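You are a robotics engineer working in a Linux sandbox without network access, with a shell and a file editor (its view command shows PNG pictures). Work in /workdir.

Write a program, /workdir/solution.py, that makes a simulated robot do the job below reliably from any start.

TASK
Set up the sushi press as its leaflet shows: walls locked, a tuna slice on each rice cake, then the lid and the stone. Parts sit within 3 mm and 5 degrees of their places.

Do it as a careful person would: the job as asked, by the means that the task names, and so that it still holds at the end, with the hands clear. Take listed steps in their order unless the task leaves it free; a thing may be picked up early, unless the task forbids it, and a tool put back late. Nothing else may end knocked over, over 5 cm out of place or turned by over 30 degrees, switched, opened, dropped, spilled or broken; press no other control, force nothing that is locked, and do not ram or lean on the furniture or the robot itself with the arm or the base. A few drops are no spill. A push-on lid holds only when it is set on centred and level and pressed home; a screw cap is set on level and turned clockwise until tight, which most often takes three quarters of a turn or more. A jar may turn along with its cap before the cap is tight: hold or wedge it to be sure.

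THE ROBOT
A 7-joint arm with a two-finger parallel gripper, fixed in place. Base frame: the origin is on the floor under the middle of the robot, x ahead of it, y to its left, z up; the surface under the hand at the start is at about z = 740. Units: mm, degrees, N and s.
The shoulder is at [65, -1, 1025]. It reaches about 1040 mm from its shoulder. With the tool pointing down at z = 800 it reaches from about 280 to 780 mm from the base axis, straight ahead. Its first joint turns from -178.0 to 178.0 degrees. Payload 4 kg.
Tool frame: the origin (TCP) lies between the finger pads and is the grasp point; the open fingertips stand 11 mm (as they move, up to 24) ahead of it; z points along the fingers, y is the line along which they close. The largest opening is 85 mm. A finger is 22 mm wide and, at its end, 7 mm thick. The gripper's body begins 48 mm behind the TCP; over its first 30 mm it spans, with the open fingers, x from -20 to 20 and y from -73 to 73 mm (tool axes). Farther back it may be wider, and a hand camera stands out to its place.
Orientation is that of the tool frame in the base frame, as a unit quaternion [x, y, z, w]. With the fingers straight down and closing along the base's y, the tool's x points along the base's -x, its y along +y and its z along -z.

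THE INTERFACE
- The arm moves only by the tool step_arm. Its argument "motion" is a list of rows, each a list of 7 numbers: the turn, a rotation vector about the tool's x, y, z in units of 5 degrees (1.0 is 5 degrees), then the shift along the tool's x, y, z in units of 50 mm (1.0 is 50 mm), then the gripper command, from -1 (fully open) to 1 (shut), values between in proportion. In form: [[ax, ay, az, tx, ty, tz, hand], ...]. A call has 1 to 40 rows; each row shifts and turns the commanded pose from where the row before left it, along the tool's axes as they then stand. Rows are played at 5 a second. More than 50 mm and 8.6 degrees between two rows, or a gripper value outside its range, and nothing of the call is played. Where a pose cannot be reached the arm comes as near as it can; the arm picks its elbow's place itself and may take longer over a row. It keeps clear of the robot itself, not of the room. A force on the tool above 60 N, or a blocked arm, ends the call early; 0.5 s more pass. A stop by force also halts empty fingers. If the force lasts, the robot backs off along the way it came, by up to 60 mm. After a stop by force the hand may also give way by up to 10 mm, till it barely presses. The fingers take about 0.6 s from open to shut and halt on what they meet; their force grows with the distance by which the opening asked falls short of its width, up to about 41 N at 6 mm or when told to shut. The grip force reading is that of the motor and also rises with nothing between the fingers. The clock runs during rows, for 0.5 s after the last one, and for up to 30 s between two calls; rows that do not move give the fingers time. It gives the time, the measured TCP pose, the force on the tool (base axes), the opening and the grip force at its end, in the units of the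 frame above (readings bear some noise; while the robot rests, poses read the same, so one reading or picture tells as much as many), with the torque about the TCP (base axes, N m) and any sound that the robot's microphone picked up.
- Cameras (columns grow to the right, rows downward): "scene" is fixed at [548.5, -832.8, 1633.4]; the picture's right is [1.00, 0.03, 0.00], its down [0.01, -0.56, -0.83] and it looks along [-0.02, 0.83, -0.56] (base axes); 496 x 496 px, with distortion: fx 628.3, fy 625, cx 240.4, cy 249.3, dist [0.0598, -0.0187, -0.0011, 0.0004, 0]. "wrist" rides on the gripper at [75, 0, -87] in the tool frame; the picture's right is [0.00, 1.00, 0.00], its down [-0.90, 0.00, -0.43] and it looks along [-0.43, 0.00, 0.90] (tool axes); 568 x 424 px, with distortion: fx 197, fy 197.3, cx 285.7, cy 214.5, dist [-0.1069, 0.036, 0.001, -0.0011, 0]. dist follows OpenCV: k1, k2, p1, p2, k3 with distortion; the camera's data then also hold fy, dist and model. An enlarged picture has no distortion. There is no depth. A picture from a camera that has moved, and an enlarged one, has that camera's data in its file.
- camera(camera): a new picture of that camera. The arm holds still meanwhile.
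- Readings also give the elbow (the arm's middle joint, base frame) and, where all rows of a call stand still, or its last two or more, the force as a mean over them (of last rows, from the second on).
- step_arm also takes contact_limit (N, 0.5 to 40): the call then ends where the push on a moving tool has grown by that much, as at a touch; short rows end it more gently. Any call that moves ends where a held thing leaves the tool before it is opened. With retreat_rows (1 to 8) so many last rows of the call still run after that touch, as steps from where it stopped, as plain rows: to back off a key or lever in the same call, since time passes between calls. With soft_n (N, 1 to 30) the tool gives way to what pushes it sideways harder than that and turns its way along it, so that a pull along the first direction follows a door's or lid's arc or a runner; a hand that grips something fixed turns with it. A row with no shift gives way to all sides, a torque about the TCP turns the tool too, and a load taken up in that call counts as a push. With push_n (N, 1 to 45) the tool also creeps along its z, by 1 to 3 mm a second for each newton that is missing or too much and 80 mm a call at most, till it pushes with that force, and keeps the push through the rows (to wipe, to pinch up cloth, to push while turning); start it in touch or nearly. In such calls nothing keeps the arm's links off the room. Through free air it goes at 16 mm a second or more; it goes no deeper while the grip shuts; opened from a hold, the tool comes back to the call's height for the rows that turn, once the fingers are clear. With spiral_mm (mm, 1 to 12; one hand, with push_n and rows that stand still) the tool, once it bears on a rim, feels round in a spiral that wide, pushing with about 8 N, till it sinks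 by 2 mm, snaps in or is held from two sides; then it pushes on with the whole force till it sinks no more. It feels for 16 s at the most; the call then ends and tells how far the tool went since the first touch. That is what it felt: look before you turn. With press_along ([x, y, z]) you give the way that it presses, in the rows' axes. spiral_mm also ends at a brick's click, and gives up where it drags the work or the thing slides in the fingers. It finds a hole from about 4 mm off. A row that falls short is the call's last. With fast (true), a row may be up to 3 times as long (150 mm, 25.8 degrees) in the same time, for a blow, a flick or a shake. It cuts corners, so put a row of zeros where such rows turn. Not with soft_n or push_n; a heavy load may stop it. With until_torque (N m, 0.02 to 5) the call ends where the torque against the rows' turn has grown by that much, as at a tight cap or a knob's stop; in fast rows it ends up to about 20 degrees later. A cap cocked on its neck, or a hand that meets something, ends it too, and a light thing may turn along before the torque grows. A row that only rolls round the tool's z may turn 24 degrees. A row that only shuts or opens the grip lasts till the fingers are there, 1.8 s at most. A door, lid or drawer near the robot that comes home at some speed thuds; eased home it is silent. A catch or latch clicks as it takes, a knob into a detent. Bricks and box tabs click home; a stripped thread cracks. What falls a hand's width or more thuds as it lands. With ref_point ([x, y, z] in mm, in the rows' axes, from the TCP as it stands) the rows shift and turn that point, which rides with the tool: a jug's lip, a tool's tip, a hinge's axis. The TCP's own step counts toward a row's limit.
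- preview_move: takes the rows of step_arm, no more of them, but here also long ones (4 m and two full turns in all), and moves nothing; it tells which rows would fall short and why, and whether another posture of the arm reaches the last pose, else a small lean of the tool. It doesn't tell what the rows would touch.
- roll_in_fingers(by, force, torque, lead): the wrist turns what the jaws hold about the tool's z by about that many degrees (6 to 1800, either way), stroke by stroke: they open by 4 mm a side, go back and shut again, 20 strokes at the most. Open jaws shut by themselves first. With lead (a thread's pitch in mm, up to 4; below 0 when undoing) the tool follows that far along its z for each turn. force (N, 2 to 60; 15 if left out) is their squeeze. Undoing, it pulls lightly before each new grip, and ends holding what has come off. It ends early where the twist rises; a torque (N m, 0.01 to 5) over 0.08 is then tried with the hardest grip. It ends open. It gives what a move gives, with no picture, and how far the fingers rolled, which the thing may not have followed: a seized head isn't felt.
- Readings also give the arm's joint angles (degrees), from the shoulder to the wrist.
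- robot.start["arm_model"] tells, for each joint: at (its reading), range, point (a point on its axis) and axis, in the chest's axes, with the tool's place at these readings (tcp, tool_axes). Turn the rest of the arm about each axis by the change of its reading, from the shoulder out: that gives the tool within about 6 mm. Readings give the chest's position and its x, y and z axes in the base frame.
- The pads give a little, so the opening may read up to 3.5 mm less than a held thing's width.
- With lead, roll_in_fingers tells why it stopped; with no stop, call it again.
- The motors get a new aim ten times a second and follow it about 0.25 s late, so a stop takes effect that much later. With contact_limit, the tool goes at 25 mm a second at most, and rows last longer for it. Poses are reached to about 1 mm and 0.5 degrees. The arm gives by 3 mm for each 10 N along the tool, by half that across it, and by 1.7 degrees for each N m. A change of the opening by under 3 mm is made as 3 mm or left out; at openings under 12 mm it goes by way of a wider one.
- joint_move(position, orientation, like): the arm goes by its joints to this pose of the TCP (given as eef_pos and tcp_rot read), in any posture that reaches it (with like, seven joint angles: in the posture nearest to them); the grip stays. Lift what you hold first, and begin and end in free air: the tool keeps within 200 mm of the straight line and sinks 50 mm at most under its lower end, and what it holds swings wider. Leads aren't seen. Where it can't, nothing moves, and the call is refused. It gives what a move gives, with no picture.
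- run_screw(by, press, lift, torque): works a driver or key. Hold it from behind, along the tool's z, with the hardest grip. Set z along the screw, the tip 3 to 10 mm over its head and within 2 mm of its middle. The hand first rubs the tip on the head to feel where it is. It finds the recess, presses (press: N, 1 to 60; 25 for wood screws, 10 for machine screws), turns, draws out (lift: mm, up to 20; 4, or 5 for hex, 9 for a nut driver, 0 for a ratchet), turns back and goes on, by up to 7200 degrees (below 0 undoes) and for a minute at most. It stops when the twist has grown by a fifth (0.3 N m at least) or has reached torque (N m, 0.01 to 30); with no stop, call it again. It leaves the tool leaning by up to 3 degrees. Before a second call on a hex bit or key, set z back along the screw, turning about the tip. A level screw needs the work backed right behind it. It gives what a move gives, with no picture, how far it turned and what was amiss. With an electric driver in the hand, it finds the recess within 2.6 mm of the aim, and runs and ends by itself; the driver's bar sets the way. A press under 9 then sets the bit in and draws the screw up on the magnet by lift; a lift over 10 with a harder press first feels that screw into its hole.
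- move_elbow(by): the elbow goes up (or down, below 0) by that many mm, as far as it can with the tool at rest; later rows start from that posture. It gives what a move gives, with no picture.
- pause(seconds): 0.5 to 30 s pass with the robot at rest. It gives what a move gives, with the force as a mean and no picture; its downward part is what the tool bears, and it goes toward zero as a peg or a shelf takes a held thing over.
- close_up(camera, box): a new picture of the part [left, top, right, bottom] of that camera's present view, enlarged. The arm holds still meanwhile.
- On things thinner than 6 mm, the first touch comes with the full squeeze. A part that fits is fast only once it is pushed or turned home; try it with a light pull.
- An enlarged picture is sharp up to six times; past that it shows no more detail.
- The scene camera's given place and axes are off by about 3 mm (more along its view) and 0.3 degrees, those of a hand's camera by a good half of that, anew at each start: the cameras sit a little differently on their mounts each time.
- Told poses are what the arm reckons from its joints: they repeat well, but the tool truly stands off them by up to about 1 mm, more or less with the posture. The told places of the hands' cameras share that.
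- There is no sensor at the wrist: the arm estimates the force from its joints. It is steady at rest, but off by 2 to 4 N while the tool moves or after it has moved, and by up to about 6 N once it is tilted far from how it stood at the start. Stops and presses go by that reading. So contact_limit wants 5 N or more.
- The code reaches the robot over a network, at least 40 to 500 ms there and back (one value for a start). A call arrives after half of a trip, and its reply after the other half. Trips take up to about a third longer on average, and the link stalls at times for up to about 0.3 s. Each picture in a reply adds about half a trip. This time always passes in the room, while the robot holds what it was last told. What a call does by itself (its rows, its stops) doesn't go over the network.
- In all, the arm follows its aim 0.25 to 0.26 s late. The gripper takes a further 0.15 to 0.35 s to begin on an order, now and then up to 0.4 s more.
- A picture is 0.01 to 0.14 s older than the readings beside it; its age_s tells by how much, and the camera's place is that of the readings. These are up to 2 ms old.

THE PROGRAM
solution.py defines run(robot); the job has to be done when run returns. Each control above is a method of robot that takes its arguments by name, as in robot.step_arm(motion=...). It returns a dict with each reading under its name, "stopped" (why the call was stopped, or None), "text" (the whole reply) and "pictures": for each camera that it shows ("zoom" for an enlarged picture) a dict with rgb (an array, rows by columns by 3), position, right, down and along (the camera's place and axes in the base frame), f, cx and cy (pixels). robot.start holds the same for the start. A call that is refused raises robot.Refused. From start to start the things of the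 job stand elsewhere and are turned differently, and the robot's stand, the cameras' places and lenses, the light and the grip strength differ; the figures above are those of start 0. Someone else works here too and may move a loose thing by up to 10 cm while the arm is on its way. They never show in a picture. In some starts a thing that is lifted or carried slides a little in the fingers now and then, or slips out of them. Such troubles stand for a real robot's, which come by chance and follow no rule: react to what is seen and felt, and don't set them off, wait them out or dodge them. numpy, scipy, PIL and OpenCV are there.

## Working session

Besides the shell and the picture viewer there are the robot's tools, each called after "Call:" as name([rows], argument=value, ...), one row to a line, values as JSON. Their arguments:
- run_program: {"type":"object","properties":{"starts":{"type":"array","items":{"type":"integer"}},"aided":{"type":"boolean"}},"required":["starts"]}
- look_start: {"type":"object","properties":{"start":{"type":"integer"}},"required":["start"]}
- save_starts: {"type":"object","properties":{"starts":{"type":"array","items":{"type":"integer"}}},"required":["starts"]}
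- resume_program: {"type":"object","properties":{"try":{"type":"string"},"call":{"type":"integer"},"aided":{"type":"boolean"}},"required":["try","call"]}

Start 0 reads:
time: 0.0
eef_pos: [90.7, 451.1, 988.9]
tcp_rot: [0.0, 1.0, 0.0, 0.0]
wrist_force: [0.0, 0.0, 0.0]
ft_torque: [0.01, 0.0, 0.0]
gripper_width: 85.1
finger_force: 0.1
joint angles: [83.6, 22.4, -3.4, 89.2, 1.4, 68.4, 92.7]
elbow: [83.0, 159.0, 1414.0]
chest position: [-0.1, 0.1, 1024.6]
chest axes: [[1.0, 0.0, 0.0], [0.0, 1.0, 0.0], [0.0, 0.0, 1.0]]
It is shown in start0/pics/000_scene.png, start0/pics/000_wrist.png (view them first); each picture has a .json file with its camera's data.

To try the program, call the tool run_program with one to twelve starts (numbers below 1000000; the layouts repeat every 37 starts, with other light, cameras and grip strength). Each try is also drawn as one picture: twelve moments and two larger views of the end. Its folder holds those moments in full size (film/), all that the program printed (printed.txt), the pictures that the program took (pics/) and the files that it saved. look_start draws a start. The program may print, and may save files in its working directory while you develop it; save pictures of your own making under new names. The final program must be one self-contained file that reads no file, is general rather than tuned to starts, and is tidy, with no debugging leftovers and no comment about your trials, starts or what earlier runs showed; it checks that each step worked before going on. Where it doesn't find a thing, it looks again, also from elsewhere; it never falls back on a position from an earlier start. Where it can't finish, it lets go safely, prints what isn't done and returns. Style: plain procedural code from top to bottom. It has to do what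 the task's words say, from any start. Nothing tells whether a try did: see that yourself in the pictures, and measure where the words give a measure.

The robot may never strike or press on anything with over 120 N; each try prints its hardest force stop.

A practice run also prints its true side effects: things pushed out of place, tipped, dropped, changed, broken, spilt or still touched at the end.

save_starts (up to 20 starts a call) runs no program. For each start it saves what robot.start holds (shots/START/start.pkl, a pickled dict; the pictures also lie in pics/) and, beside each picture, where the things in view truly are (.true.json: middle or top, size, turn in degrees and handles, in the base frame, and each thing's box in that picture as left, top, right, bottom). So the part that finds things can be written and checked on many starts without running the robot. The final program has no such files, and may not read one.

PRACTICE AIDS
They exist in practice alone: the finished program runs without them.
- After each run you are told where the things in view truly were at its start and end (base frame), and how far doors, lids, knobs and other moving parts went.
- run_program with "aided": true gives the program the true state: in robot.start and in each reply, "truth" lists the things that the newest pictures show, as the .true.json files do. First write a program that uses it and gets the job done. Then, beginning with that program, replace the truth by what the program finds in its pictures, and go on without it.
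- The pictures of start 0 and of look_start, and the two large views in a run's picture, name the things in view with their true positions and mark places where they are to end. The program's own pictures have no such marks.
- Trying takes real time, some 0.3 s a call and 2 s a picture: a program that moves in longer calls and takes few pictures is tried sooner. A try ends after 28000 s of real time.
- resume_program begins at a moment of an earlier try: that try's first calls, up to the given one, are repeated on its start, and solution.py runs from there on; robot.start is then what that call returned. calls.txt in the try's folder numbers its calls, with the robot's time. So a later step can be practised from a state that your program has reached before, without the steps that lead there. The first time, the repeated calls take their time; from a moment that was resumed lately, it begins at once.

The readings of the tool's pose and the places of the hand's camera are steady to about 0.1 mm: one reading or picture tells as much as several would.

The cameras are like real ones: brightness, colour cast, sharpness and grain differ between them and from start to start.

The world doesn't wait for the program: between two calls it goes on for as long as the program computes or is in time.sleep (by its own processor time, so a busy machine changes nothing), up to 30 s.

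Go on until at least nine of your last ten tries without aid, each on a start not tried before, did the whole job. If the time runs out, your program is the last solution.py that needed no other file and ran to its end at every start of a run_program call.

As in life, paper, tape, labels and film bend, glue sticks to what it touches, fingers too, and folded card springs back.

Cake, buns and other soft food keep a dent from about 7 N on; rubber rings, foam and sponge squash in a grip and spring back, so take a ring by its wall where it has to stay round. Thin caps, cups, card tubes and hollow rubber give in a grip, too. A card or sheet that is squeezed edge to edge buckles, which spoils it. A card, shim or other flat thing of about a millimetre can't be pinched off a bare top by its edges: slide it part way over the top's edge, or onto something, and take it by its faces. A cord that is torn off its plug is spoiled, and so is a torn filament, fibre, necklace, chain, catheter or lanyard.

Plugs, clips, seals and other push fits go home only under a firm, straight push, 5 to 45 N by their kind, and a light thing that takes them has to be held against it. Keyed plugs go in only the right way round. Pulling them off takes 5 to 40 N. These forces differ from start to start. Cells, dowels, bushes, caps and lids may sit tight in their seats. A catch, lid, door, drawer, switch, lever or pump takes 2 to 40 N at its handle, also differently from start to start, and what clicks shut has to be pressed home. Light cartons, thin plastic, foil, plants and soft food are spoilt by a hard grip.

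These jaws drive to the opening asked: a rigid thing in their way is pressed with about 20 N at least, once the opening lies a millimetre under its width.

```bash
cd /workdir; ls -laR . | head -50; cat start0/pics/*.json; nproc; python3 -c "import cv2,numpy,scipy;print(cv2.__version__,numpy.__version__,scipy.__version__)"
```

```text
.:
total 16
drwxr-xr-x  4 agent agent 4096 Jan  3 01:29 .
drwxr-xr-x 22 root  root  4096 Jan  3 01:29 ..
drwxr-xr-x  2 agent agent 4096 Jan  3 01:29 pics
drwxr-xr-x  3 agent agent 4096 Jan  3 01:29 start0

./pics:
total 8
drwxr-xr-x 2 agent agent 4096 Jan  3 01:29 .
drwxr-xr-x 4 agent agent 4096 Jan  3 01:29 ..

./start0:
total 12
drwxr-xr-x 3 agent agent 4096 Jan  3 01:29 .
drwxr-xr-x 4 agent agent 4096 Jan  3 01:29 ..
drwxr-xr-x 2 agent agent 4096 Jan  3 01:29 pics

./start0/pics:
total 720
drwxr-xr-x 2 agent agent   4096 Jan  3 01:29 .
drwxr-xr-x 3 agent agent   4096 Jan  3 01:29 ..
-rw-r--r-- 1 agent agent    274 Jan  1  1970 000_scene.json
-rw-r--r-- 1 agent agent 399352 Jan  1  1970 000_scene.png
-rw-r--r-- 1 agent agent    268 Jan  1  1970 000_wrist.json
-rw-r--r-- 1 agent agent 317416 Jan  1  1970 000_wrist.png
{"position": [548.5, -832.8, 1633.4], "right": [0.9997, 0.0252, 0.0], "down": [0.0141, -0.5601, -0.8283], "along": [-0.0208, 0.828, -0.5603], "f": 628.3, "cx": 240.4, "cy": 249.3, "fy": 625.0, "dist": [0.0598, -0.0187, -0.0011, 0.0004, 0], "model": "radial", "age_s": 0.041}{"position": [15.3, 451.0, 1075.0], "right": [0.0007, 1.0, 0.002], "down": [0.9031, -0.0014, 0.4296], "along": [0.4296, 0.0014, -0.9031], "f": 197.0, "cx": 285.7, "cy": 214.5, "fy": 197.3, "dist": [-0.1069, 0.036, 0.001, -0.0011, 0], "model": "radial", "age_s": 0.036}2
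4.12.0 2.3.5 1.16.1
```

View /workdir/start0/pics/000_scene.png

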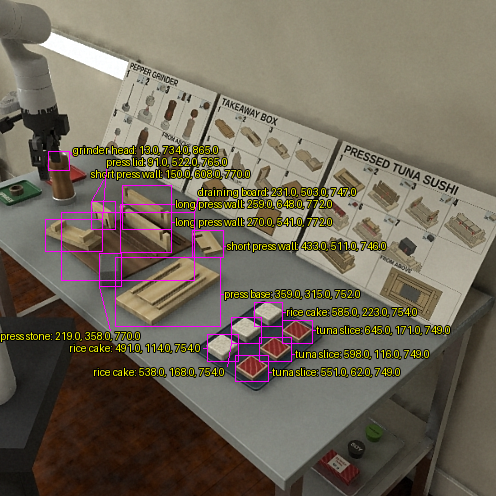

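View /workdir/start0/pics/000_wrist.png

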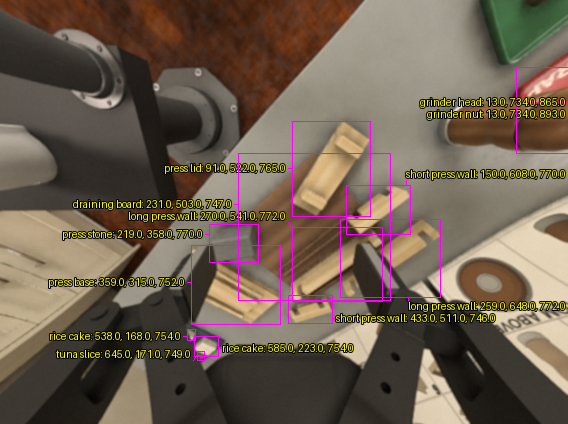

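Call:
save_starts(starts=[0,1,2,3,4,5,6,7,8,9,10,11,12,13,14,15,16,17,18,19])

```text
shots/0: start.pkl, pics/000_scene.true.json, pics/000_wrist.true.json
shots/1: start.pkl, pics/000_scene.true.json, pics/000_wrist.true.json
shots/2: start.pkl, pics/000_scene.true.json, pics/000_wrist.true.json
shots/3: start.pkl, pics/000_scene.true.json, pics/000_wrist.true.json
shots/4: start.pkl, pics/000_scene.true.json, pics/000_wrist.true.json
shots/5: start.pkl, pics/000_scene.true.json, pics/000_wrist.true.json
shots/6: start.pkl, pics/000_scene.true.json, pics/000_wrist.true.json
shots/7: start.pkl, pics/000_scene.true.json, pics/000_wrist.true.json
shots/8: start.pkl, pics/000_scene.true.json, pics/000_wrist.true.json
shots/9: start.pkl, pics/000_scene.true.json, pics/000_wrist.true.json
shots/10: start.pkl, pics/000_scene.true.json, pics/000_wrist.true.json
shots/11: start.pkl, pics/000_scene.true.json, pics/000_wrist.true.json
shots/12: start.pkl, pics/000_scene.true.json, pics/000_wrist.true.json
shots/13: start.pkl, pics/000_scene.true.json, pics/000_wrist.true.json
shots/14: start.pkl, pics/000_scene.true.json, pics/000_wrist.true.json
shots/15: start.pkl, pics/000_scene.true.json, pics/000_wrist.true.json
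shots/16: start.pkl, pics/000_scene.true.json, pics/000_wrist.true.json
shots/17: start.pkl, pics/000_scene.true.json, pics/000_wrist.true.json
shots/18: start.pkl, pics/000_scene.true.json, pics/000_wrist.true.json
shots/19: start.pkl, pics/000_scene.true.json, pics/000_wrist.true.json
```

```bash
cd /workdir; ls -R shots | head -30; cat shots/0/pics/*scene.true.json
```

```text
shots:
0
1
10
11
12
13
14
15
16
17
18
19
2
3
4
5
6
7
8
9

shots/0:
pics
start.pkl

shots/0/pics:
000_scene.json
000_scene.png
000_scene.true.json
{"time_s": 0.0, "things": [{"name": "press base", "centre": [359.0, 315.0, 752.0], "size": [220.0, 120.0, 24.0], "yaw": -129.0, "tilt": 0, "foot_top_z": [740.0, 764.0], "box": [115, 257, 220, 326]}, {"name": "long press wall", "centre": [259.0, 648.0, 772.0], "size": [204.0, 12.0, 48.0], "yaw": -45.0, "tilt": 0, "foot_top_z": [748.0, 796.0], "box": [122, 185, 171, 229]}, {"name": "short press wall", "centre": [150.0, 608.0, 770.0], "size": [100.0, 12.0, 48.0], "yaw": 128.0, "tilt": 7, "foot_top_z": [740.0, 800.0], "box": [91, 201, 115, 229]}, {"name": "long press wall", "centre": [270.0, 541.0, 772.0], "size": [204.0, 12.0, 48.0], "yaw": -46.0, "tilt": 0, "foot_top_z": [748.0, 796.0], "box": [120, 204, 171, 252]}, {"name": "short press wall", "centre": [433.0, 511.0, 746.0], "size": [100.0, 12.0, 48.0], "yaw": 114.0, "tilt": 90, "foot_top_z": [740.0, 752.0], "box": [192, 230, 223, 257]}, {"name": "rice cake", "centre": [491.0, 114.0, 754.0], "size": [47.0, 47.0, 20.0], "yaw": -41.0, "tilt": 0, "foot_top_z": [744.0, 764.0], "box": [207, 334, 238, 361]}, {"name": "tuna slice", "centre": [551.0, 62.0, 749.0], "size": [46.0, 46.0, 11.0], "yaw": -41.0, "tilt": 0, "foot_top_z": [744.0, 755.0], "box": [235, 355, 268, 381]}, {"name": "rice cake", "centre": [538.0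, 168.0, 754.0], "size": [47.0, 47.0, 20.0], "yaw": -41.0, "tilt": 0, "foot_top_z": [744.0, 764.0], "box": [231, 317, 261, 343]}, {"name": "tuna slice", "centre": [598.0, 116.0, 749.0], "size": [46.0, 46.0, 11.0], "yaw": -41.0, "tilt": 0, "foot_top_z": [744.0, 755.0], "box": [259, 337, 291, 361]}, {"name": "rice cake", "centre": [585.0, 223.0, 754.0], "size": [47.0, 47.0, 20.0], "yaw": -41.0, "tilt": 0, "foot_top_z": [744.0, 764.0], "box": [254, 302, 282, 326]}, {"name": "tuna slice", "centre": [645.0, 171.0, 749.0], "size": [46.0, 46.0, 11.0], "yaw": -41.0, "tilt": 0, "foot_top_z": [744.0, 755.0], "box": [282, 320, 312, 343]}, {"name": "press lid", "centre": [91.0, 522.0, 765.0], "size": [148.0, 50.0, 34.0], "yaw": -30.0, "tilt": 0, "foot_top_z": [748.0, 782.0], "box": [45, 219, 102, 251]}, {"name": "press stone", "centre": [219.0, 358.0, 770.0], "size": [74.0, 46.0, 45.0], "yaw": 100.0, "tilt": 0, "foot_top_z": [748.0, 793.0], "box": [99, 253, 121, 286]}, {"name": "draining board", "centre": [231.0, 503.0, 747.0], "size": [230.0, 250.0, 15.0], "yaw": -46.0, "tilt": 0, "foot_top_z": [740.0, 755.0], "box": [61, 212, 194, 280]}, {"name": "grinder nut", "centre": [13.0, 734.0, 893.0], "size": [23.0, 23.0, 15.0], "yaw": -45.0, "tilt": 0, "foot_top_z": [886.0, 901.0]}, {"name": "grinder head", "centre": [13.0, 734.0, 865.0], "size": [56.0, 56.0, 41.0], "yaw": -45.0, "tilt": 0, "foot_top_z": [845.0, 886.0], "box": [48, 151, 69, 170]}]}
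```

```bash
cd /workdir; cat > mont.py <<'E'
import sys,cv2,numpy as np
def mont(files,out,cols=4,scale=1.0):
    ims=[cv2.imread(f) for f in files]
    h=max(i.shape[0] for i in ims);w=max(i.shape[1] for i in ims)
    rows=(len(ims)+cols-1)//cols
    M=np.zeros((rows*h,cols*w,3),np.uint8)
    for k,i in enumerate(ims):
        M[k//cols*h:k//cols*h+i.shape[0],k%cols*w:k%cols*w+i.shape[1]]=i
    if scale!=1: M=cv2.resize(M,None,fx=scale,fy=scale,interpolation=cv2.INTER_CUBIC if scale>1 else cv2.INTER_AREA)
    cv2.imwrite(out,M)
if __name__=='__main__':
    mont(sys.argv[4:],sys.argv[1],int(sys.argv[2]),float(sys.argv[3]))
E
python3 mont.py pics/m1.png 4 1 $(for i in 0 1 2 3 4 5 6 7 8 9 10 11; do echo shots/$i/pics/000_scene.png; done)
python3 - <<'E'
import pickle
d=pickle.load(open('/workdir/shots/0/start.pkl','rb'))
for k,v in d.items():
    if k=='pictures':
        for c,p in v.items(): print(c,{a:(b if a!='rgb' else b.shape) for a,b in p.items()})
    else: print(k,v)
E
```

```text
stopped None
text time: 0.0
eef_pos: [90.7, 451.1, 988.9]
tcp_rot: [0.0, 1.0, 0.0, 0.0]
wrist_force: [0.0, 0.0, 0.0]
ft_torque: [0.01, 0.0, 0.0]
gripper_width: 85.1
finger_force: 0.1
joint angles: [83.6, 22.4, -3.4, 89.2, 1.4, 68.4, 92.7]
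elbow: [83.0, 159.0, 1414.0]
chest position: [-0.1, 0.1, 1024.6]
chest axes: [[1.0, 0.0, 0.0], [0.0, 1.0, 0.0], [0.0, 0.0, 1.0]]
time 0.0
eef_pos [90.7, 451.1, 988.9]
tcp_rot [0.0, 1.0, 0.0, 0.0]
wrist_force [0.0, 0.0, 0.0]
ft_torque [0.01, 0.0, 0.0]
gripper_width 85.1
finger_force 0.1
joint angles [83.6, 22.4, -3.4, 89.2, 1.4, 68.4, 92.7]
elbow [83.0, 159.0, 1414.0]
chest position [-0.1, 0.1, 1024.6]
chest axes [[1.0, 0.0, 0.0], [0.0, 1.0, 0.0], [0.0, 0.0, 1.0]]
scene {'position': array([ 548.5, -832.8, 1633.4]), 'right': array([0.9997, 0.0252, 0.    ]), 'down': array([ 0.0141, -0.5601, -0.8283]), 'along': array([-0.0208,  0.828 , -0.5603]), 'f': 628.3, 'cx': 240.4, 'cy': 249.3, 'fy': 625.0, 'dist': array([ 0.0598, -0.0187, -0.0011,  0.0004,  0.    ]), 'model': 'radial', 'age_s': 0.041, 'rgb': (496, 496, 3)}
wrist {'position': array([  15.3,  451. , 1075. ]), 'right': array([7.e-04, 1.e+00, 2.e-03]), 'down': array([ 0.9031, -0.0014,  0.4296]), 'along': array([ 0.4296,  0.0014, -0.9031]), 'f': 197.0, 'cx': 285.7, 'cy': 214.5, 'fy': 197.3, 'dist': array([-0.1069,  0.036 ,  0.001 , -0.0011,  0.    ]), 'model': 'radial', 'age_s': 0.036, 'rgb': (424, 568, 3)}
arm_model {'at': [83.58, 22.43, -3.45, 89.21, 1.45, 68.39, 92.67], 'range': [[-175.0, 175.0], [-126.0, 126.0], [-175.0, 175.0], [2.0, 145.0], [-175.0, 175.0], [-117.0, 117.0], [-175.0, 175.0]], 'point': [[60.0, 0.0, -128.4], [65.3, -0.6, 0.0], [80.6, 78.4, 194.5], [83.3, 158.5, 389.1], [86.0, 352.5, 312.5], [90.5, 450.9, 273.5], [90.4, 450.9, 106.1]], 'axis': [[0.0, 0.0, 1.0], [-0.9937, 0.1118, 0.0], [-0.0426, -0.3791, -0.9244], [-0.9982, 0.0563, 0.0229], [-0.0439, -0.9288, 0.368], [-0.9989, 0.0471, -0.0005], [-0.0005, -0.0003, 1.0]], 'slides': [False, False, False, False, False, False, False], 'tcp': [90.5, 451.0, -36.0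], 'tool_axes': [[-1.0, 0.0005, -0.0005], [0.0005, 1.0, 0.0003], [0.0005, 0.0003, -1.0]]}
```

Call:
save_starts(starts=[20,21,22,23,24,25,26,27,28,29,30,31,32,33,34,35,36])

```text
shots/20: start.pkl, pics/000_scene.true.json, pics/000_wrist.true.json
shots/21: start.pkl, pics/000_scene.true.json, pics/000_wrist.true.json
shots/22: start.pkl, pics/000_scene.true.json, pics/000_wrist.true.json
shots/23: start.pkl, pics/000_scene.true.json, pics/000_wrist.true.json
shots/24: start.pkl, pics/000_scene.true.json, pics/000_wrist.true.json
shots/25: start.pkl, pics/000_scene.true.json, pics/000_wrist.true.json
shots/26: start.pkl, pics/000_scene.true.json, pics/000_wrist.true.json
shots/27: start.pkl, pics/000_scene.true.json, pics/000_wrist.true.json
shots/28: start.pkl, pics/000_scene.true.json, pics/000_wrist.true.json
shots/29: start.pkl, pics/000_scene.true.json, pics/000_wrist.true.json
shots/30: start.pkl, pics/000_scene.true.json, pics/000_wrist.true.json
shots/31: start.pkl, pics/000_scene.true.json, pics/000_wrist.true.json
shots/32: start.pkl, pics/000_scene.true.json, pics/000_wrist.true.json
shots/33: start.pkl, pics/000_scene.true.json, pics/000_wrist.true.json
shots/34: start.pkl, pics/000_scene.true.json, pics/000_wrist.true.json
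shots/35: start.pkl, pics/000_scene.true.json, pics/000_wrist.true.json
shots/36: start.pkl, pics/000_scene.true.json, pics/000_wrist.true.json
```

View /workdir/pics/m1.png

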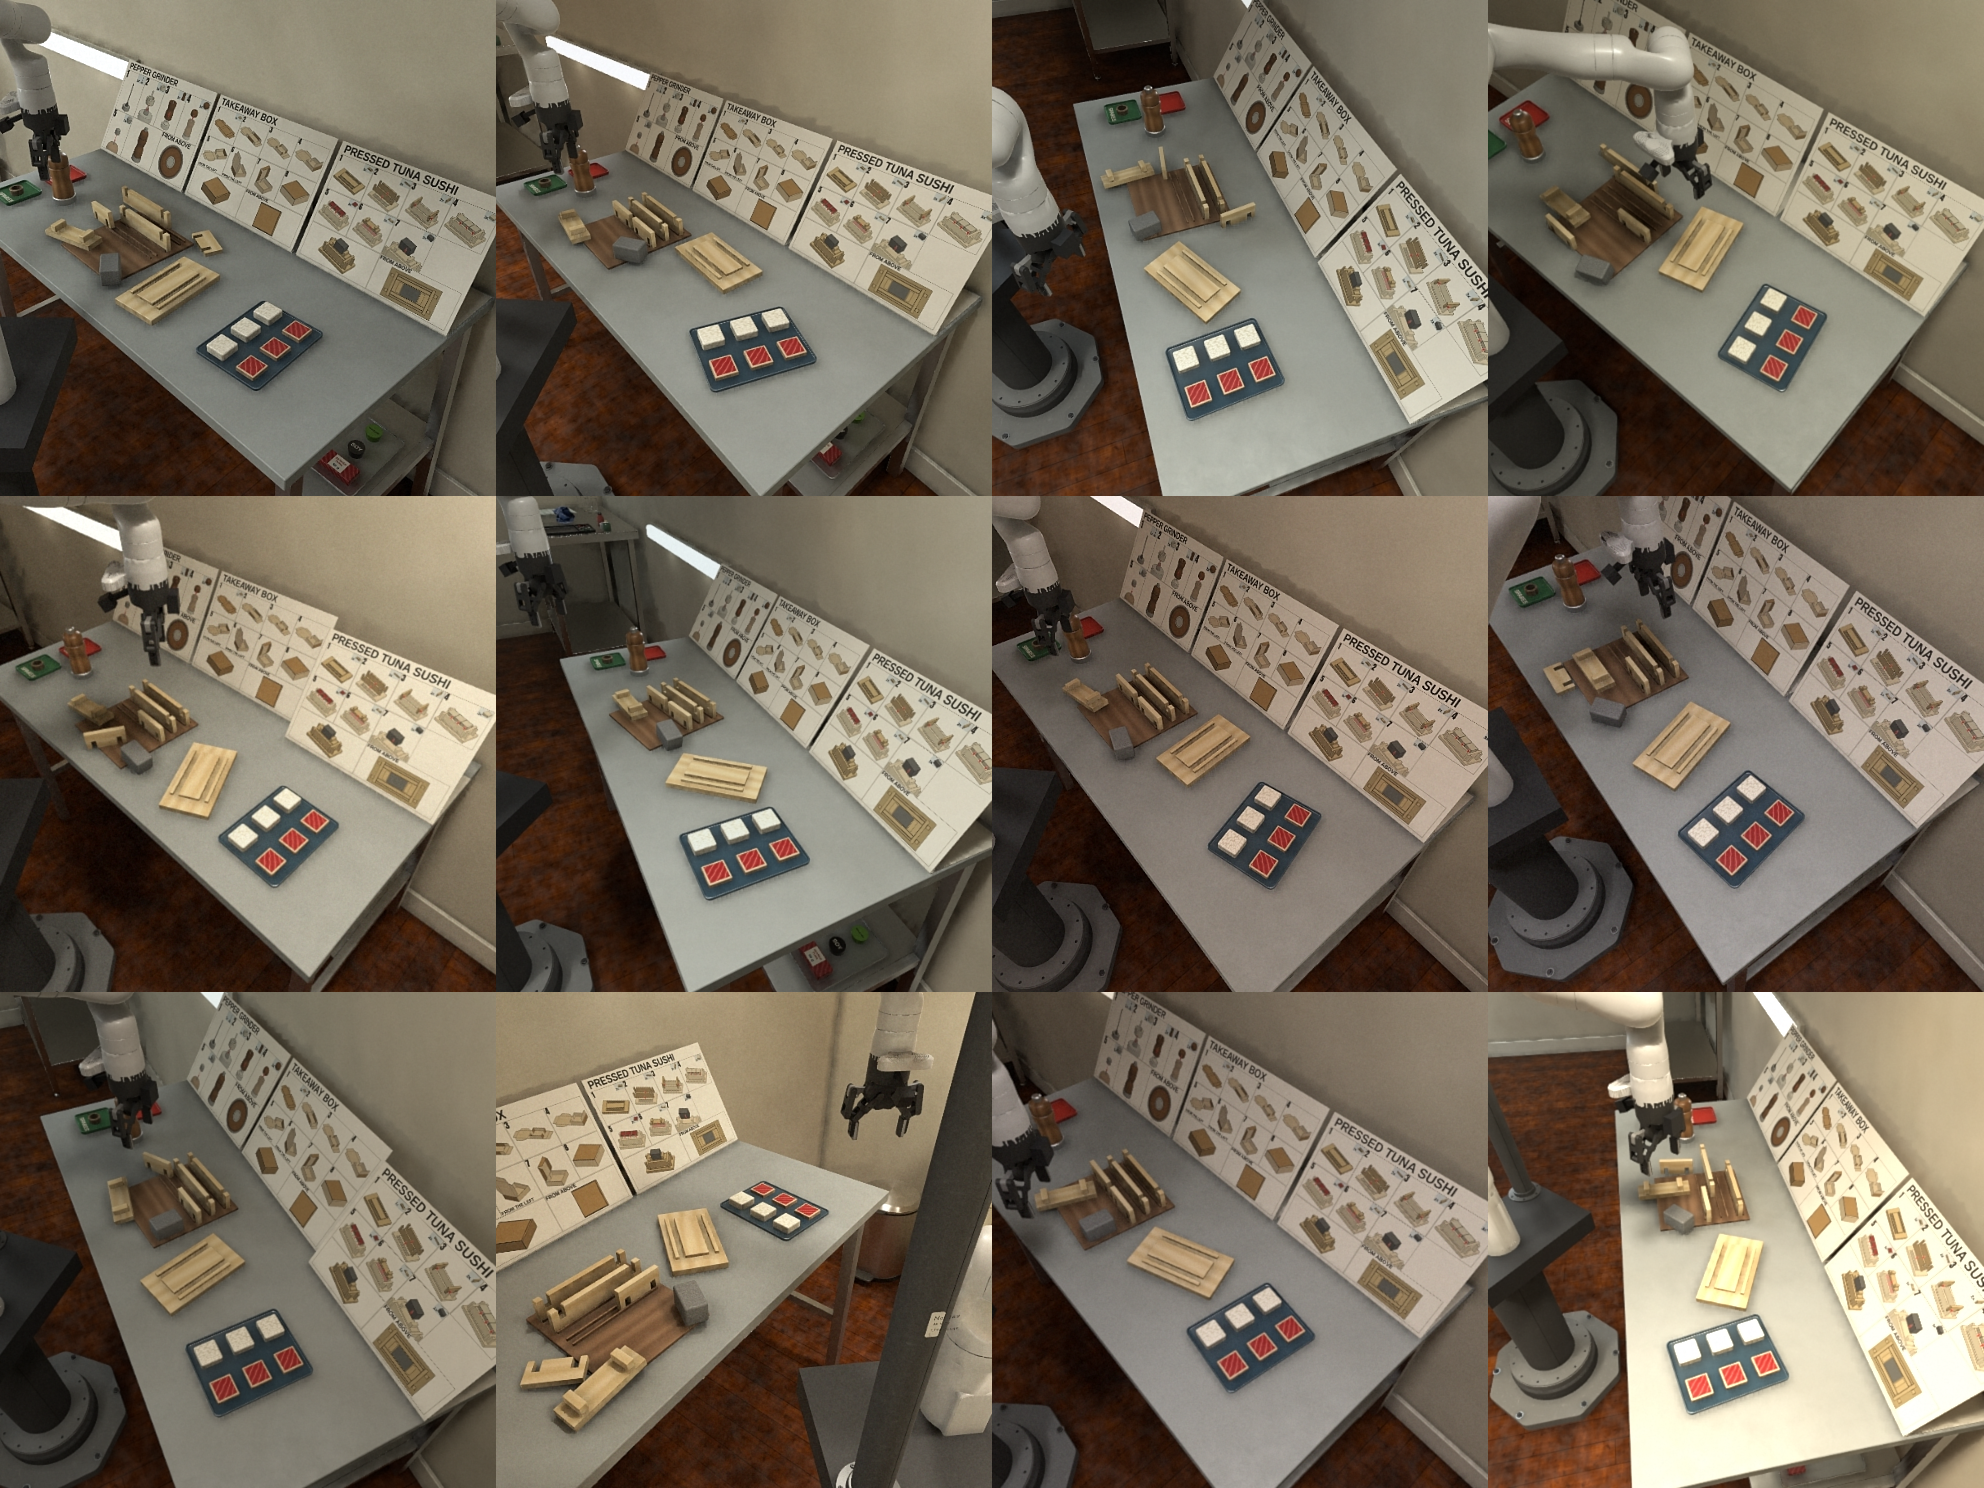

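```bash
cd /workdir; cat > tab.py <<'E'
import json,pickle,sys
for s in range(37):
    d=pickle.load(open(f'shots/{s}/start.pkl','rb'))
    T={}
    for c in ('scene','wrist'):
        for t in json.load(open(f'shots/{s}/pics/000_{c}.true.json'))['things']:
            T[(t['name'],tuple(t['centre']))]=t
    print('==',s,d['eef_pos'],d['tcp_rot'],'cam',d['pictures']['scene']['position'],d['pictures']['scene']['f'],'wf',d['pictures']['wrist']['f'])
    out=[]
    for k,t in sorted(T.items()):
        if 'press' in t['name'] or 'drain' in t['name']:
            out.append('%s %s y%d t%d z%s'%(t['name'].replace('press ','').replace(' wall','').replace('draining ',''),[int(x) for x in t['centre']],t['yaw'],t['tilt'],int(t['foot_top_z'][0])))
    print('   ',' | '.join(out))
E
python3 tab.py
cat > solution.py <<'E'
import numpy as np, cv2
def run(robot):
    def cu(name, box):
        r = robot.close_up(camera="scene", box=box)
        p = r["pictures"]["zoom"]
        print(name, p["rgb"].shape, {k:v for k,v in p.items() if k!='rgb'})
    cu("a",[295,135,496,336])
    cu("b",[315,155,400,240])
    cu("c",[380,165,465,250])
    cu("d",[415,185,496,266])
    cu("e",[300,190,385,275])
    cu("f",[365,240,450,325])
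    cu("g",[110,240,220,350])
    cu("h",[85,175,195,285])
    cu("i",[35,195,120,280])
    cu("j",[165,200,250,285])
    cu("k",[195,285,325,415])
E
```

```text
== 0 [90.7, 451.1, 988.9] [0.0, 1.0, 0.0, 0.0] cam [ 548.5 -832.8 1633.4] 628.3 wf 197.0
    board [231, 503, 747] y-46 t0 z740 | long [259, 648, 772] y-45 t0 z748 | long [270, 541, 772] y-46 t0 z748 | base [359, 315, 752] y-129 t0 z740 | lid [91, 522, 765] y-30 t0 z748 | stone [219, 358, 770] y100 t0 z748 | short [150, 608, 770] y128 t7 z740 | short [433, 511, 746] y114 t90 z740
== 1 [113.3, 446.2, 983.2] [0.0, 1.0, 0.001, 0.0] cam [ 599.3 -541.1 1443.6] 455.4 wf 197.0
    board [221, 509, 747] y-47 t0 z740 | long [261, 546, 772] y-47 t0 z748 | long [294, 577, 772] y-47 t0 z748 | base [476, 390, 752] y-48 t0 z740 | lid [61, 507, 765] y125 t0 z748 | stone [254, 390, 770] y-14 t0 z748 | short [188, 559, 772] y-47 t0 z748 | short [269, 472, 772] y-47 t0 z748
== 2 [460.0, 16.8, 1018.8] [-0.001, 1.0, 0.0, 0.002] cam [ 927.7 -267.7 1695.8] 455.7 wf 197.0
    long [444, 508, 772] y-45 t0 z748 | long [476, 540, 772] y-45 t0 z748 | base [575, 243, 752] y-17 t0 z740 | lid [230, 481, 762] y-130 t13 z740 | stone [391, 327, 770] y56 t0 z748 | short [308, 556, 770] y126 t7 z740 | short [591, 472, 764] y-128 t0 z740
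== 3 [508.0, -194.3, 1034.1] [0.0, 1.0, 0.0, 0.001] cam [ -51.2 -808.3 2011.3] 621.3 wf 197.0
    board [468, 23, 747] y-90 t0 z740 | long [568, 23, 772] y-90 t0 z748 | long [601, 112, 764] y-90 t0 z740 | base [551, -196, 752] y-166 t0 z740 | lid [411, 150, 764] y-93 t5 z740 | stone [329, -59, 768] y-72 t11 z740 | short [348, 82, 772] y-94 t0 z748 | short [478, -37, 772] y-90 t0 z748
== 4 [473.4, 266.7, 1070.7] [0.0, 1.0, 0.0, 0.001] cam [ 626.3 -547.1 1561.6] 454.1 wf 197.0
    board [359, 409, 747] y-48 t0 z740 | long [400, 446, 772] y-48 t0 z748 | long [433, 476, 772] y-48 t0 z748 | base [543, 200, 752] y72 t0 z740 | lid [223, 463, 764] y138 t5 z740 | stone [384, 257, 768] y133 t9 z740 | short [296, 327, 772] y-165 t0 z748 | short [406, 372, 772] y-48 t0 z748
== 5 [83.5, 451.5, 1056.5] [-0.001, 1.0, 0.001, 0.001] cam [ 849.6 -392.3 1436.6] 440.5 wf 197.0
    board [299, 574, 747] y-31 t0 z740 | long [327, 621, 772] y-31 t0 z748 | long [350, 660, 772] y-31 t0 z748 | base [540, 361, 752] y4 t0 z740 | lid [178, 576, 765] y-37 t0 z748 | stone [368, 457, 770] y-40 t11 z740 | short [253, 614, 772] y-31 t0 z748 | short [355, 552, 772] y-31 t0 z748
== 6 [174.5, 425.2, 984.5] [-0.001, 1.0, 0.0, 0.0] cam [ 667.5 -418.9 1621.6] 448.4 wf 197.0
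    board [311, 446, 747] y-46 t0 z740 | long [351, 484, 772] y-46 t0 z748 | long [383, 515, 772] y-46 t0 z748 | base [518, 319, 752] y-129 t0 z740 | lid [155, 479, 764] y144 t5 z740 | stone [311, 299, 770] y-63 t0 z748 | short [277, 496, 772] y-46 t0 z748 | short [360, 410, 772] y-46 t0 z748
== 7 [540.7, 52.9, 988.4] [0.0, 1.0, 0.0, 0.0] cam [ 180.4 -729.8 1651.8] 474.3 wf 197.0
    board [467, 144, 747] y-91 t0 z740 | long [522, 143, 772] y-91 t0 z748 | long [567, 142, 772] y-91 t0 z748 | base [462, -147, 752] y-160 t0 z740 | lid [398, 182, 765] y-91 t0 z748 | stone [360, 22, 769] y130 t9 z740 | short [315, 215, 746] y87 t90 z740 | short [476, 84, 772] y-91 t0 z748
== 8 [301.2, 372.5, 1027.6] [0.0, 1.0, -0.001, -0.001] cam [ 785.  -348.  1659.2] 480.3 wf 197.0
    board [322, 456, 747] y-38 t0 z740 | long [356, 499, 772] y-38 t0 z748 | long [383, 535, 772] y-38 t0 z748 | base [460, 248, 752] y-119 t0 z740 | lid [186, 398, 765] y125 t10 z740 | stone [346, 348, 770] y52 t0 z748 | short [228, 546, 770] y-18 t8 z740 | short [375, 427, 772] y-38 t0 z748
== 9 [496.7, 7.9, 1012.0] [0.0, 1.0, 0.0, 0.0] cam [-401.   394.6 1436.2] 516.5 wf 197.0
    long [362, 562, 772] y-47 t0 z748 | long [395, 592, 772] y-47 t0 z748 | base [547, 377, 752] y8 t0 z740 | lid [155, 540, 764] y-45 t6 z740 | stone [316, 389, 770] y16 t0 z748 | short [198, 618, 750] y86 t90 z740 | short [370, 487, 772] y-47 t0 z748
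== 10 [351.0, 255.7, 1029.1] [0.0, 1.0, 0.0, 0.0] cam [ 741.4 -330.7 1645.1] 481.8 wf 197.0
    board [368, 520, 747] y-51 t0 z740 | long [411, 554, 772] y-51 t0 z748 | long [446, 583, 772] y-51 t0 z748 | base [577, 331, 752] y157 t0 z740 | lid [257, 515, 765] y-155 t0 z748 | stone [368, 410, 770] y39 t0 z748 | short [338, 572, 772] y-51 t0 z748 | short [414, 480, 772] y-51 t0 z748
== 11 [453.9, 221.1, 1039.7] [0.0, 1.0, 0.0, 0.0] cam [ 993.8 -339.3 1597.4] 441.6 wf 197.0
    board [383, 436, 747] y-45 t0 z740 | long [342, 530, 772] y-45 t0 z748 | long [454, 506, 772] y-45 t0 z748 | base [613, 255, 752] y110 t0 z740 | lid [283, 395, 765] y-135 t0 z748 | stone [406, 311, 770] y-4 t0 z748 | short [248, 498, 764] y-143 t0 z740 | short [432, 400, 772] y-45 t0 z748
== 12 [345.5, 289.1, 1041.7] [0.001, 1.0, 0.0, 0.0] cam [ 568.2 -555.1 1461.4] 451.8 wf 197.0
    board [276, 476, 747] y-49 t0 z740 | long [318, 512, 772] y-49 t0 z748 | long [352, 542, 772] y-49 t0 z748 | base [438, 283, 752] y-149 t0 z740 | lid [142, 540, 763] y138 t5 z740 | stone [312, 332, 767] y40 t13 z740 | short [171, 372, 764] y-47 t0 z740 | short [323, 437, 772] y-49 t0 z748
== 13 [346.3, 301.8, 1082.2] [-0.001, 1.0, 0.0, -0.001] cam [ 714.4 -164.3 1727. ] 465.1 wf 197.0
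    board [297, 574, 747] y-40 t0 z740 | long [332, 616, 772] y-40 t0 z748 | long [361, 650, 772] y-40 t0 z748 | base [520, 383, 752] y161 t0 z740 | lid [198, 607, 765] y142 t0 z748 | stone [257, 438, 770] y86 t10 z740 | short [257, 620, 772] y-40 t0 z748 | short [349, 542, 772] y-40 t0 z748
== 14 [186.2, 413.6, 1027.8] [0.0, 1.0, 0.0, 0.0] cam [ 654.9 -581.  1457.9] 432.4 wf 197.0
    long [422, 507, 772] y-44 t0 z748 | long [453, 539, 772] y-44 t0 z748 | base [581, 332, 752] y-139 t0 z740 | lid [265, 467, 765] y145 t0 z748 | stone [397, 357, 770] y46 t0 z748 | short [347, 515, 772] y-44 t0 z748 | short [434, 433, 772] y-44 t0 z748
== 15 [81.4, 367.2, 1074.2] [-0.002, 1.0, 0.001, 0.0] cam [ 635.8 -230.2 1701.9] 408.3 wf 197.0
    board [260, 542, 747] y-50 t0 z740 | long [303, 578, 772] y-50 t0 z748 | long [337, 607, 772] y-50 t0 z748 | base [481, 345, 752] y-53 t0 z740 | lid [131, 588, 765] y-87 t6 z740 | stone [289, 420, 770] y-7 t0 z748 | short [225, 480, 772] y-148 t0 z748 | short [307, 503, 772] y-50 t0 z748
== 16 [305.0, 344.1, 989.4] [0.0, 1.0, 0.0, 0.0] cam [1110.7 -613.5 1701.3] 676.0 wf 197.0
    board [357, 500, 747] y-42 t0 z740 | long [393, 541, 772] y-42 t0 z748 | long [423, 575, 772] y-42 t0 z748 | base [569, 356, 752] y-48 t0 z740 | lid [274, 448, 765] y133 t0 z748 | stone [399, 353, 769] y-80 t8 z740 | short [318, 547, 772] y-42 t0 z748 | short [408, 468, 772] y-42 t0 z748
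== 17 [409.2, 208.0, 1079.6] [0.0, 1.0, 0.0, -0.002] cam [ 861.7 -222.4 1610.8] 454.8 wf 197.0
    long [306, 587, 772] y-52 t0 z748 | long [341, 614, 772] y-52 t0 z748 | base [480, 386, 752] y-167 t0 z740 | lid [173, 542, 765] y165 t0 z748 | stone [260, 442, 770] y38 t0 z748 | short [234, 606, 772] y-52 t0 z748 | short [308, 512, 772] y-52 t0 z748
== 18 [419.1, 242.4, 1092.0] [0.0, 1.0, 0.0, 0.0] cam [ 839.1 -494.9 1518.3] 455.7 wf 197.0
    board [404, 446, 747] y-43 t0 z740 | long [441, 486, 772] y-43 t0 z748 | long [472, 519, 772] y-43 t0 z748 | base [623, 290, 752] y-60 t0 z740 | lid [304, 389, 765] y166 t0 z748 | stone [400, 298, 770] y-160 t0 z748 | short [332, 584, 764] y32 t0 z740 | short [454, 412, 772] y-43 t0 z748
== 19 [413.4, 137.4, 1055.1] [0.0, 1.0, 0.0, 0.0] cam [ 918.9 -495.6 1572.6] 449.5 wf 197.0
    board [395, 363, 747] y-56 t0 z740 | long [440, 394, 772] y-56 t0 z748 | long [478, 419, 772] y-56 t0 z748 | base [596, 149, 752] y-163 t0 z740 | lid [207, 366, 761] y-95 t12 z740 | stone [368, 210, 770] y-166 t0 z748 | short [370, 419, 772] y-56 t0 z748 | short [437, 319, 772] y-56 t0 z748
== 20 [226.5, 400.2, 1014.2] [0.0, 1.0, 0.0, 0.0] cam [ 931.2 -490.7 1413.4] 436.1 wf 197.0
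    board [299, 433, 747] y-45 t0 z740 | long [338, 472, 772] y-45 t0 z748 | long [370, 504, 772] y-45 t0 z748 | base [495, 268, 752] y80 t0 z740 | lid [176, 415, 765] y-134 t0 z748 | stone [264, 332, 770] y-17 t0 z748 | short [264, 483, 772] y-45 t0 z748 | short [349, 398, 772] y-45 t0 z748
== 21 [459.7, 16.1, 1046.1] [0.0, 1.0, 0.0, 0.001] cam [  91.9 -982.7 1813.4] 676.0 wf 197.0
    board [422, 193, 747] y-99 t0 z740 | long [477, 185, 772] y-99 t0 z748 | long [521, 178, 772] y-99 t0 z748 | base [527, -95, 752] y22 t0 z740 | lid [362, 311, 765] y-126 t0 z748 | stone [343, 96, 770] y94 t0 z748 | short [423, 132, 772] y-99 t0 z748 | short [441, 251, 772] y-99 t0 z748
== 22 [332.0, 318.1, 1079.8] [0.0, 1.0, 0.0, 0.0] cam [ 562.6 -419.3 1586.2] 430.2 wf 197.0
    board [292, 510, 747] y-45 t0 z740 | long [330, 549, 772] y-45 t0 z748 | long [351, 675, 746] y149 t90 z740 | base [517, 373, 752] y-58 t0 z740 | lid [138, 480, 765] y56 t6 z740 | stone [239, 377, 770] y-74 t11 z740 | short [202, 556, 772] y135 t0 z748 | short [341, 475, 772] y-45 t0 z748
== 23 [327.0, 323.0, 1080.6] [0.0, 1.0, 0.001, -0.001] cam [ 741.9 -317.1 1720. ] 468.8 wf 197.0
    board [398, 473, 747] y-42 t0 z740 | long [435, 514, 772] y-42 t0 z748 | long [528, 582, 746] y-46 t90 z740 | base [624, 277, 752] y180 t0 z740 | lid [257, 471, 765] y77 t0 z748 | stone [409, 332, 770] y-64 t0 z748 | short [360, 521, 772] y-42 t0 z748 | short [450, 441, 772] y-42 t0 z748
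== 24 [335.4, -253.5, 985.9] [0.0, 1.0, 0.0, 0.0] cam [-259.   951.1 2063. ] 676.0 wf 197.0
    long [520, 130, 772] y-91 t0 z748 | long [565, 129, 772] y-91 t0 z748 | base [525, -114, 752] y176 t0 z740 | lid [345, 199, 765] y-180 t0 z748 | stone [394, 46, 770] y-1 t0 z748 | short [475, 70, 772] y-91 t0 z748 | short [475, 279, 764] y4 t0 z740
== 25 [476.2, 261.2, 1012.3] [0.0, 1.0, 0.0, 0.0] cam [ 559.4 -539.8 1517. ] 428.7 wf 197.0
    board [366, 450, 747] y-44 t0 z740 | long [404, 490, 772] y-44 t0 z748 | long [436, 522, 772] y-44 t0 z748 | base [549, 187, 752] y-121 t0 z740 | lid [250, 389, 765] y-74 t0 z748 | stone [393, 322, 770] y135 t0 z748 | short [330, 499, 772] y-44 t0 z748 | short [416, 415, 772] y-44 t0 z748
== 26 [444.4, -119.7, 1057.5] [-0.001, 1.0, 0.0, 0.001] cam [-125.1  392.5 1721.8] 449.4 wf 197.0
    long [374, 533, 772] y-38 t0 z748 | long [402, 568, 772] y-38 t0 z748 | base [592, 334, 752] y-129 t0 z740 | lid [173, 497, 763] y-97 t6 z740 | stone [327, 380, 770] y-69 t0 z748 | short [299, 534, 772] y-38 t0 z748 | short [394, 460, 772] y-38 t0 z748
== 27 [398.6, 229.3, 1076.0] [0.0, 1.0, 0.0, 0.0] cam [-314.3  351.6 1482.2] 485.3 wf 197.0
    board [317, 519, 747] y-44 t0 z740 | long [356, 559, 772] y-44 t0 z748 | long [387, 591, 772] y-44 t0 z748 | base [480, 333, 752] y44 t0 z740 | lid [203, 505, 765] y-35 t0 z748 | stone [375, 419, 770] y-43 t0 z748 | short [281, 568, 772] y-44 t0 z748 | short [368, 485, 772] y-44 t0 z748
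== 28 [431.2, 160.1, 1063.0] [0.0, 1.0, 0.0, 0.0] cam [-158.6  373.9 1585.3] 486.7 wf 197.0
    long [393, 596, 772] y-48 t0 z748 | long [426, 626, 772] y-48 t0 z748 | base [561, 372, 752] y144 t0 z740 | lid [258, 511, 765] y16 t0 z748 | stone [324, 405, 770] y-97 t0 z748 | short [319, 610, 772] y-48 t0 z748 | short [399, 521, 772] y-48 t0 z748
== 29 [349.2, 299.0, 1003.7] [0.001, 1.0, 0.0, 0.0] cam [ 799.5 -737.3 1803.2] 650.1 wf 197.0
    board [382, 467, 747] y-46 t0 z740 | long [422, 505, 772] y-46 t0 z748 | long [454, 537, 772] y-46 t0 z748 | base [595, 271, 752] y38 t0 z740 | lid [277, 432, 765] y100 t0 z748 | stone [347, 313, 770] y-170 t10 z740 | short [348, 517, 772] y-46 t0 z748 | short [431, 431, 772] y-46 t0 z748
== 30 [360.4, -275.4, 993.7] [-0.001, 1.0, 0.0, 0.0] cam [ -19.4  520.2 1443.3] 579.6 wf 197.0
    long [502, 114, 772] y-83 t0 z748 | long [546, 119, 772] y-83 t0 z748 | base [488, -183, 752] y169 t0 z740 | lid [349, 145, 765] y20 t0 z748 | stone [399, -13, 770] y-159 t0 z748 | short [450, 168, 772] y-83 t0 z748 | short [464, 49, 772] y-83 t0 z748
== 31 [451.4, 87.5, 1045.4] [0.0, 1.0, 0.0, 0.0] cam [ 188.8 -723.4 1688.7] 460.9 wf 197.0
    board [468, 95, 747] y-90 t0 z740 | long [541, 59, 772] y-91 t0 z748 | long [568, 95, 772] y-90 t0 z748 | base [488, -180, 752] y7 t0 z740 | lid [350, 156, 765] y-79 t0 z748 | stone [353, -37, 768] y-89 t9 z740 | short [445, 49, 772] y-93 t0 z748 | short [478, 155, 772] y-90 t0 z748
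== 32 [424.2, 177.8, 1068.6] [0.0, 1.0, 0.0, 0.001] cam [-211.7  489.  1454.9] 527.9 wf 197.0
    long [398, 546, 772] y-47 t0 z748 | long [431, 577, 772] y-47 t0 z748 | base [546, 295, 752] y-147 t0 z740 | lid [253, 482, 765] y62 t0 z748 | stone [343, 341, 770] y-116 t0 z748 | short [324, 559, 772] y-47 t0 z748 | short [468, 429, 770] y-47 t7 z740
== 33 [238.0, 402.4, 1008.9] [0.0, 1.0, 0.001, 0.0] cam [ 626.6 -489.9 1981.6] 615.0 wf 197.0
    board [370, 504, 747] y-45 t0 z740 | long [409, 543, 772] y-45 t0 z748 | long [441, 575, 772] y-45 t0 z748 | base [593, 326, 752] y-165 t0 z740 | lid [295, 480, 765] y-45 t0 z748 | stone [372, 354, 770] y106 t0 z748 | short [295, 619, 764] y59 t0 z740 | short [419, 469, 772] y-45 t0 z748
== 34 [443.0, -122.9, 1066.1] [0.0, 1.0, 0.0, 0.0] cam [-227.5  567.6 1547.3] 541.2 wf 197.0
    long [393, 624, 746] y-32 t90 z740 | long [408, 468, 772] y-47 t0 z748 | base [517, 216, 752] y-49 t0 z740 | lid [222, 443, 765] y-116 t0 z748 | stone [340, 287, 770] y72 t0 z748 | short [334, 481, 772] y-47 t0 z748 | short [417, 394, 772] y-47 t0 z748
== 35 [284.8, 361.3, 1044.6] [0.0, 1.0, 0.001, 0.0] cam [ 935.5 -461.4 1450.6] 418.4 wf 197.0
    board [390, 519, 747] y-53 t0 z740 | long [434, 551, 772] y-53 t0 z748 | long [471, 578, 772] y-53 t0 z748 | base [543, 302, 752] y-160 t0 z740 | lid [290, 571, 765] y-51 t0 z748 | stone [341, 359, 769] y-75 t11 z740 | short [356, 458, 772] y36 t0 z748 | short [434, 476, 772] y-53 t0 z748
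== 36 [483.5, 247.6, 1023.7] [-0.001, 1.0, 0.001, 0.0] cam [-297.9  625.5 1410.3] 574.1 wf 197.0
    board [249, 458, 747] y-47 t0 z740 | long [289, 496, 772] y-47 t0 z748 | long [322, 526, 772] y-47 t0 z748 | base [455, 309, 752] y-118 t0 z740 | lid [164, 408, 765] y-89 t0 z748 | stone [257, 348, 770] y43 t0 z748 | short [215, 508, 772] y-47 t0 z748 | short [298, 421, 772] y-47 t0 z748
```

Call:
run_program(starts=[0])

```text
start 0: the program ran to its end; ended at 3 s after 11 calls; force stops 0; side effects: none; picture: runs/003_start0/film.png
truly, at the start (base frame, mm): press base middle [359.0, 315.0, 752.0], turned -129.0 degrees; long press wall middle [259.0, 648.0, 772.0], turned -45.0 degrees; short press wall middle [150.0, 608.0, 770.0], turned 128.0 degrees; long press wall middle [270.0, 541.0, 772.0], turned -46.0 degrees; short press wall middle [433.0, 511.0, 746.0], turned 114.0 degrees; rice cake middle [491.0, 114.0, 754.0], turned -41.0 degrees; tuna slice middle [551.0, 62.0, 749.0], turned -41.0 degrees; rice cake middle [538.0, 168.0, 754.0], turned -41.0 degrees; tuna slice middle [598.0, 116.0, 749.0], turned -41.0 degrees; rice cake middle [585.0, 223.0, 754.0], turned -41.0 degrees; tuna slice middle [645.0, 171.0, 749.0], turned -41.0 degrees; press lid middle [91.0, 522.0, 765.0], turned -30.0 degrees; press stone middle [219.0, 358.0, 770.0], turned 100.0 degrees; draining board middle [231.0, 503.0, 747.0], turned -46.0 degrees; grinder nut middle [13.0, 734.0, 893.0], turned -45.0 degrees; grinder head middle [13.0, 734.0, 865.0], turned -45.0 degrees
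truly, at the end (base frame, mm): press base middle [359.0, 315.0, 752.0], turned -129.0 degrees; long press wall middle [259.0, 648.0, 772.0], turned -45.0 degrees; short press wall middle [150.0, 608.0, 770.0], turned 128.0 degrees; long press wall middle [270.0, 541.0, 772.0], turned -46.0 degrees; short press wall middle [433.0, 511.0, 746.0], turned 114.0 degrees; rice cake middle [491.0, 114.0, 754.0], turned -41.0 degrees; tuna slice middle [551.0, 62.0, 749.0], turned -41.0 degrees; rice cake middle [538.0, 168.0, 754.0], turned -41.0 degrees; tuna slice middle [598.0, 116.0, 749.0], turned -41.0 degrees; rice cake middle [585.0, 223.0, 754.0], turned -41.0 degrees; tuna slice middle [645.0, 171.0, 749.0], turned -41.0 degrees; press lid middle [91.0, 522.0, 765.0], turned -30.0 degrees; press stone middle [219.0, 358.0, 770.0], turned 100.0 degrees; draining board middle [231.0, 503.0, 747.0], turned -46.0 degrees; grinder nut middle [13.0, 734.0, 893.0], turned -45.0 degrees; grinder head middle [13.0, 734.0, 865.0], turned -45.0 degrees
ge_s': 0.041}
b (496, 496, 3) {'position': array([ 548.5, -832.8, 1633.4]), 'right': array([0.9997, 0.0252, 0.    ]), 'down': array([ 0.0141, -0.5601, -0.8283]), 'along': array([-0.0208,  0.828 , -0.5603]), 'f': 3656.6, 'cx': -431.2, 'cy': 549.9, 'age_s': 0.024}
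c (496, 496, 3) {'position': array([ 548.5, -832.8, 1633.4]), 'right': array([0.9997, 0.0252, 0.    ]), 'down': array([ 0.0141, -0.5601, -0.8283]), 'along': array([-0.0208,  0.828 , -0.5603]), 'f': 3660.1, 'cx': -805.9, 'cy': 491.1, 'age_s': 0.041}
d (496, 496, 3) {'position': array([ 548.5, -832.8, 1633.4]), 'right': array([0.9997, 0.0252, 0.    ]), 'down': array([ 0.0141, -0.5601, -0.8283]), 'along': array([-0.0208,  0.828 , -0.5603]), 'f': 3849.3, 'cx': -1059.4, 'cy': 393.4, 'age_s': 0.048}
e (496, 496, 3) {'position': array([ 548.5, -832.8, 1633.4]), 'right': array([0.9997, 0.0252, 0.    ]), 'down': array([ 0.0141, -0.5601, -0.8283]), 'along': array([-0.0208,  0.828 , -0.5603]), 'f': 3649.7, 'cx': -343.6, 'cy': 345.8, 'age_s': 0.031}
f (496, 496, 3) {'position': array([ 548.5, -832.8, 1633.4]), 'right': array([0.9997, 0.0252, 0.    ]), 'down': array([ 0.0141, -0.5601, -0.8283]), 'along': array([-0.0208,  0.828 , -0.5603]), 'f': 3660.1, 'cx': -720.2, 'cy': 53.9, 'age_s': 0.025}
g (496, 496, 3) {'position': array([ 548.5, -832.8, 1633.4]), 'right': array([0.9997, 0.0252, 0.    ]), 'down': array([ 0.0141, -0.5601, -0.8283]), 'along': array([-0.0208,  0.828 , -0.5603]), 'f': 2820.5, 'cx': 585.6, 'cy': 41.9, 'age_s': 0.032}
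h (496, 496, 3) {'position': array([ 548.5, -832.8, 1633.4]), 'right': array([0.9997, 0.0252, 0.    ]), 'down': array([ 0.0141, -0.5601, -0.8283]), 'along': array([-0.0208,  0.828 , -0.5603]), 'f': 2822.7, 'cx': 697.6, 'cy': 334.9, 'age_s': 0.015}
i (496, 496, 3) {'position': array([ 548.5, -832.8, 1633.4]), 'right': array([0.9997, 0.0252, 0.    ]), 'down': array([ 0.0141, -0.5601, -0.8283]), 'along': array([-0.0208,  0.828 , -0.5603]), 'f': 3656.6, 'cx': 1191.6, 'cy': 316.4, 'age_s': 0.019}
j (496, 496, 3) {'position': array([ 548.5, -832.8, 1633.4]), 'right': array([0.9997, 0.0252, 0.    ]), 'down': array([ 0.0141, -0.5601, -0.8283]), 'along': array([-0.0208,  0.828 , -0.5603]), 'f': 3646.2, 'cx': 438.7, 'cy': 287.4, 'age_s': 0.035}
k (496, 496, 3) {'position': array([ 548.5, -832.8, 1633.4]), 'right': array([0.9997, 0.0252, 0.    ]), 'down': array([ 0.0141, -0.5601, -0.8283]), 'along': array([-0.0208,  0.828 , -0.5603]), 'f': 2394.0, 'cx': 173.3, 'cy': -136.7, 'age_s': 0.019}
```

```bash
cd /workdir; ls runs/003_start0 runs/003_start0/pics; cat runs/003_start0/calls.txt | head -5; python3 mont.py pics/m1.png 3 1.3 $(ls runs/003_start0/pics/*zoom.png | head -6);  python3 mont.py pics/m2.png 3 1.3 $(ls runs/003_start0/pics/*zoom.png | tail -5)
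```

```text
runs/003_start0:
calls.txt
film
film.png
pics
printed.txt
solution.py

runs/003_start0/pics:
000_scene.json
000_scene.png
000_wrist.json
000_wrist.png
001_zoom.json
001_zoom.png
002_zoom.json
002_zoom.png
003_zoom.json
003_zoom.png
004_zoom.json
004_zoom.png
005_zoom.json
005_zoom.png
006_zoom.json
006_zoom.png
007_zoom.json
007_zoom.png
008_zoom.json
008_zoom.png
009_zoom.json
009_zoom.png
010_zoom.json
010_zoom.png
011_zoom.json
011_zoom.png
1 0.1 s close_up
2 0.3 s close_up
3 0.6 s close_up
4 0.8 s close_up
5 1.1 s close_up
```

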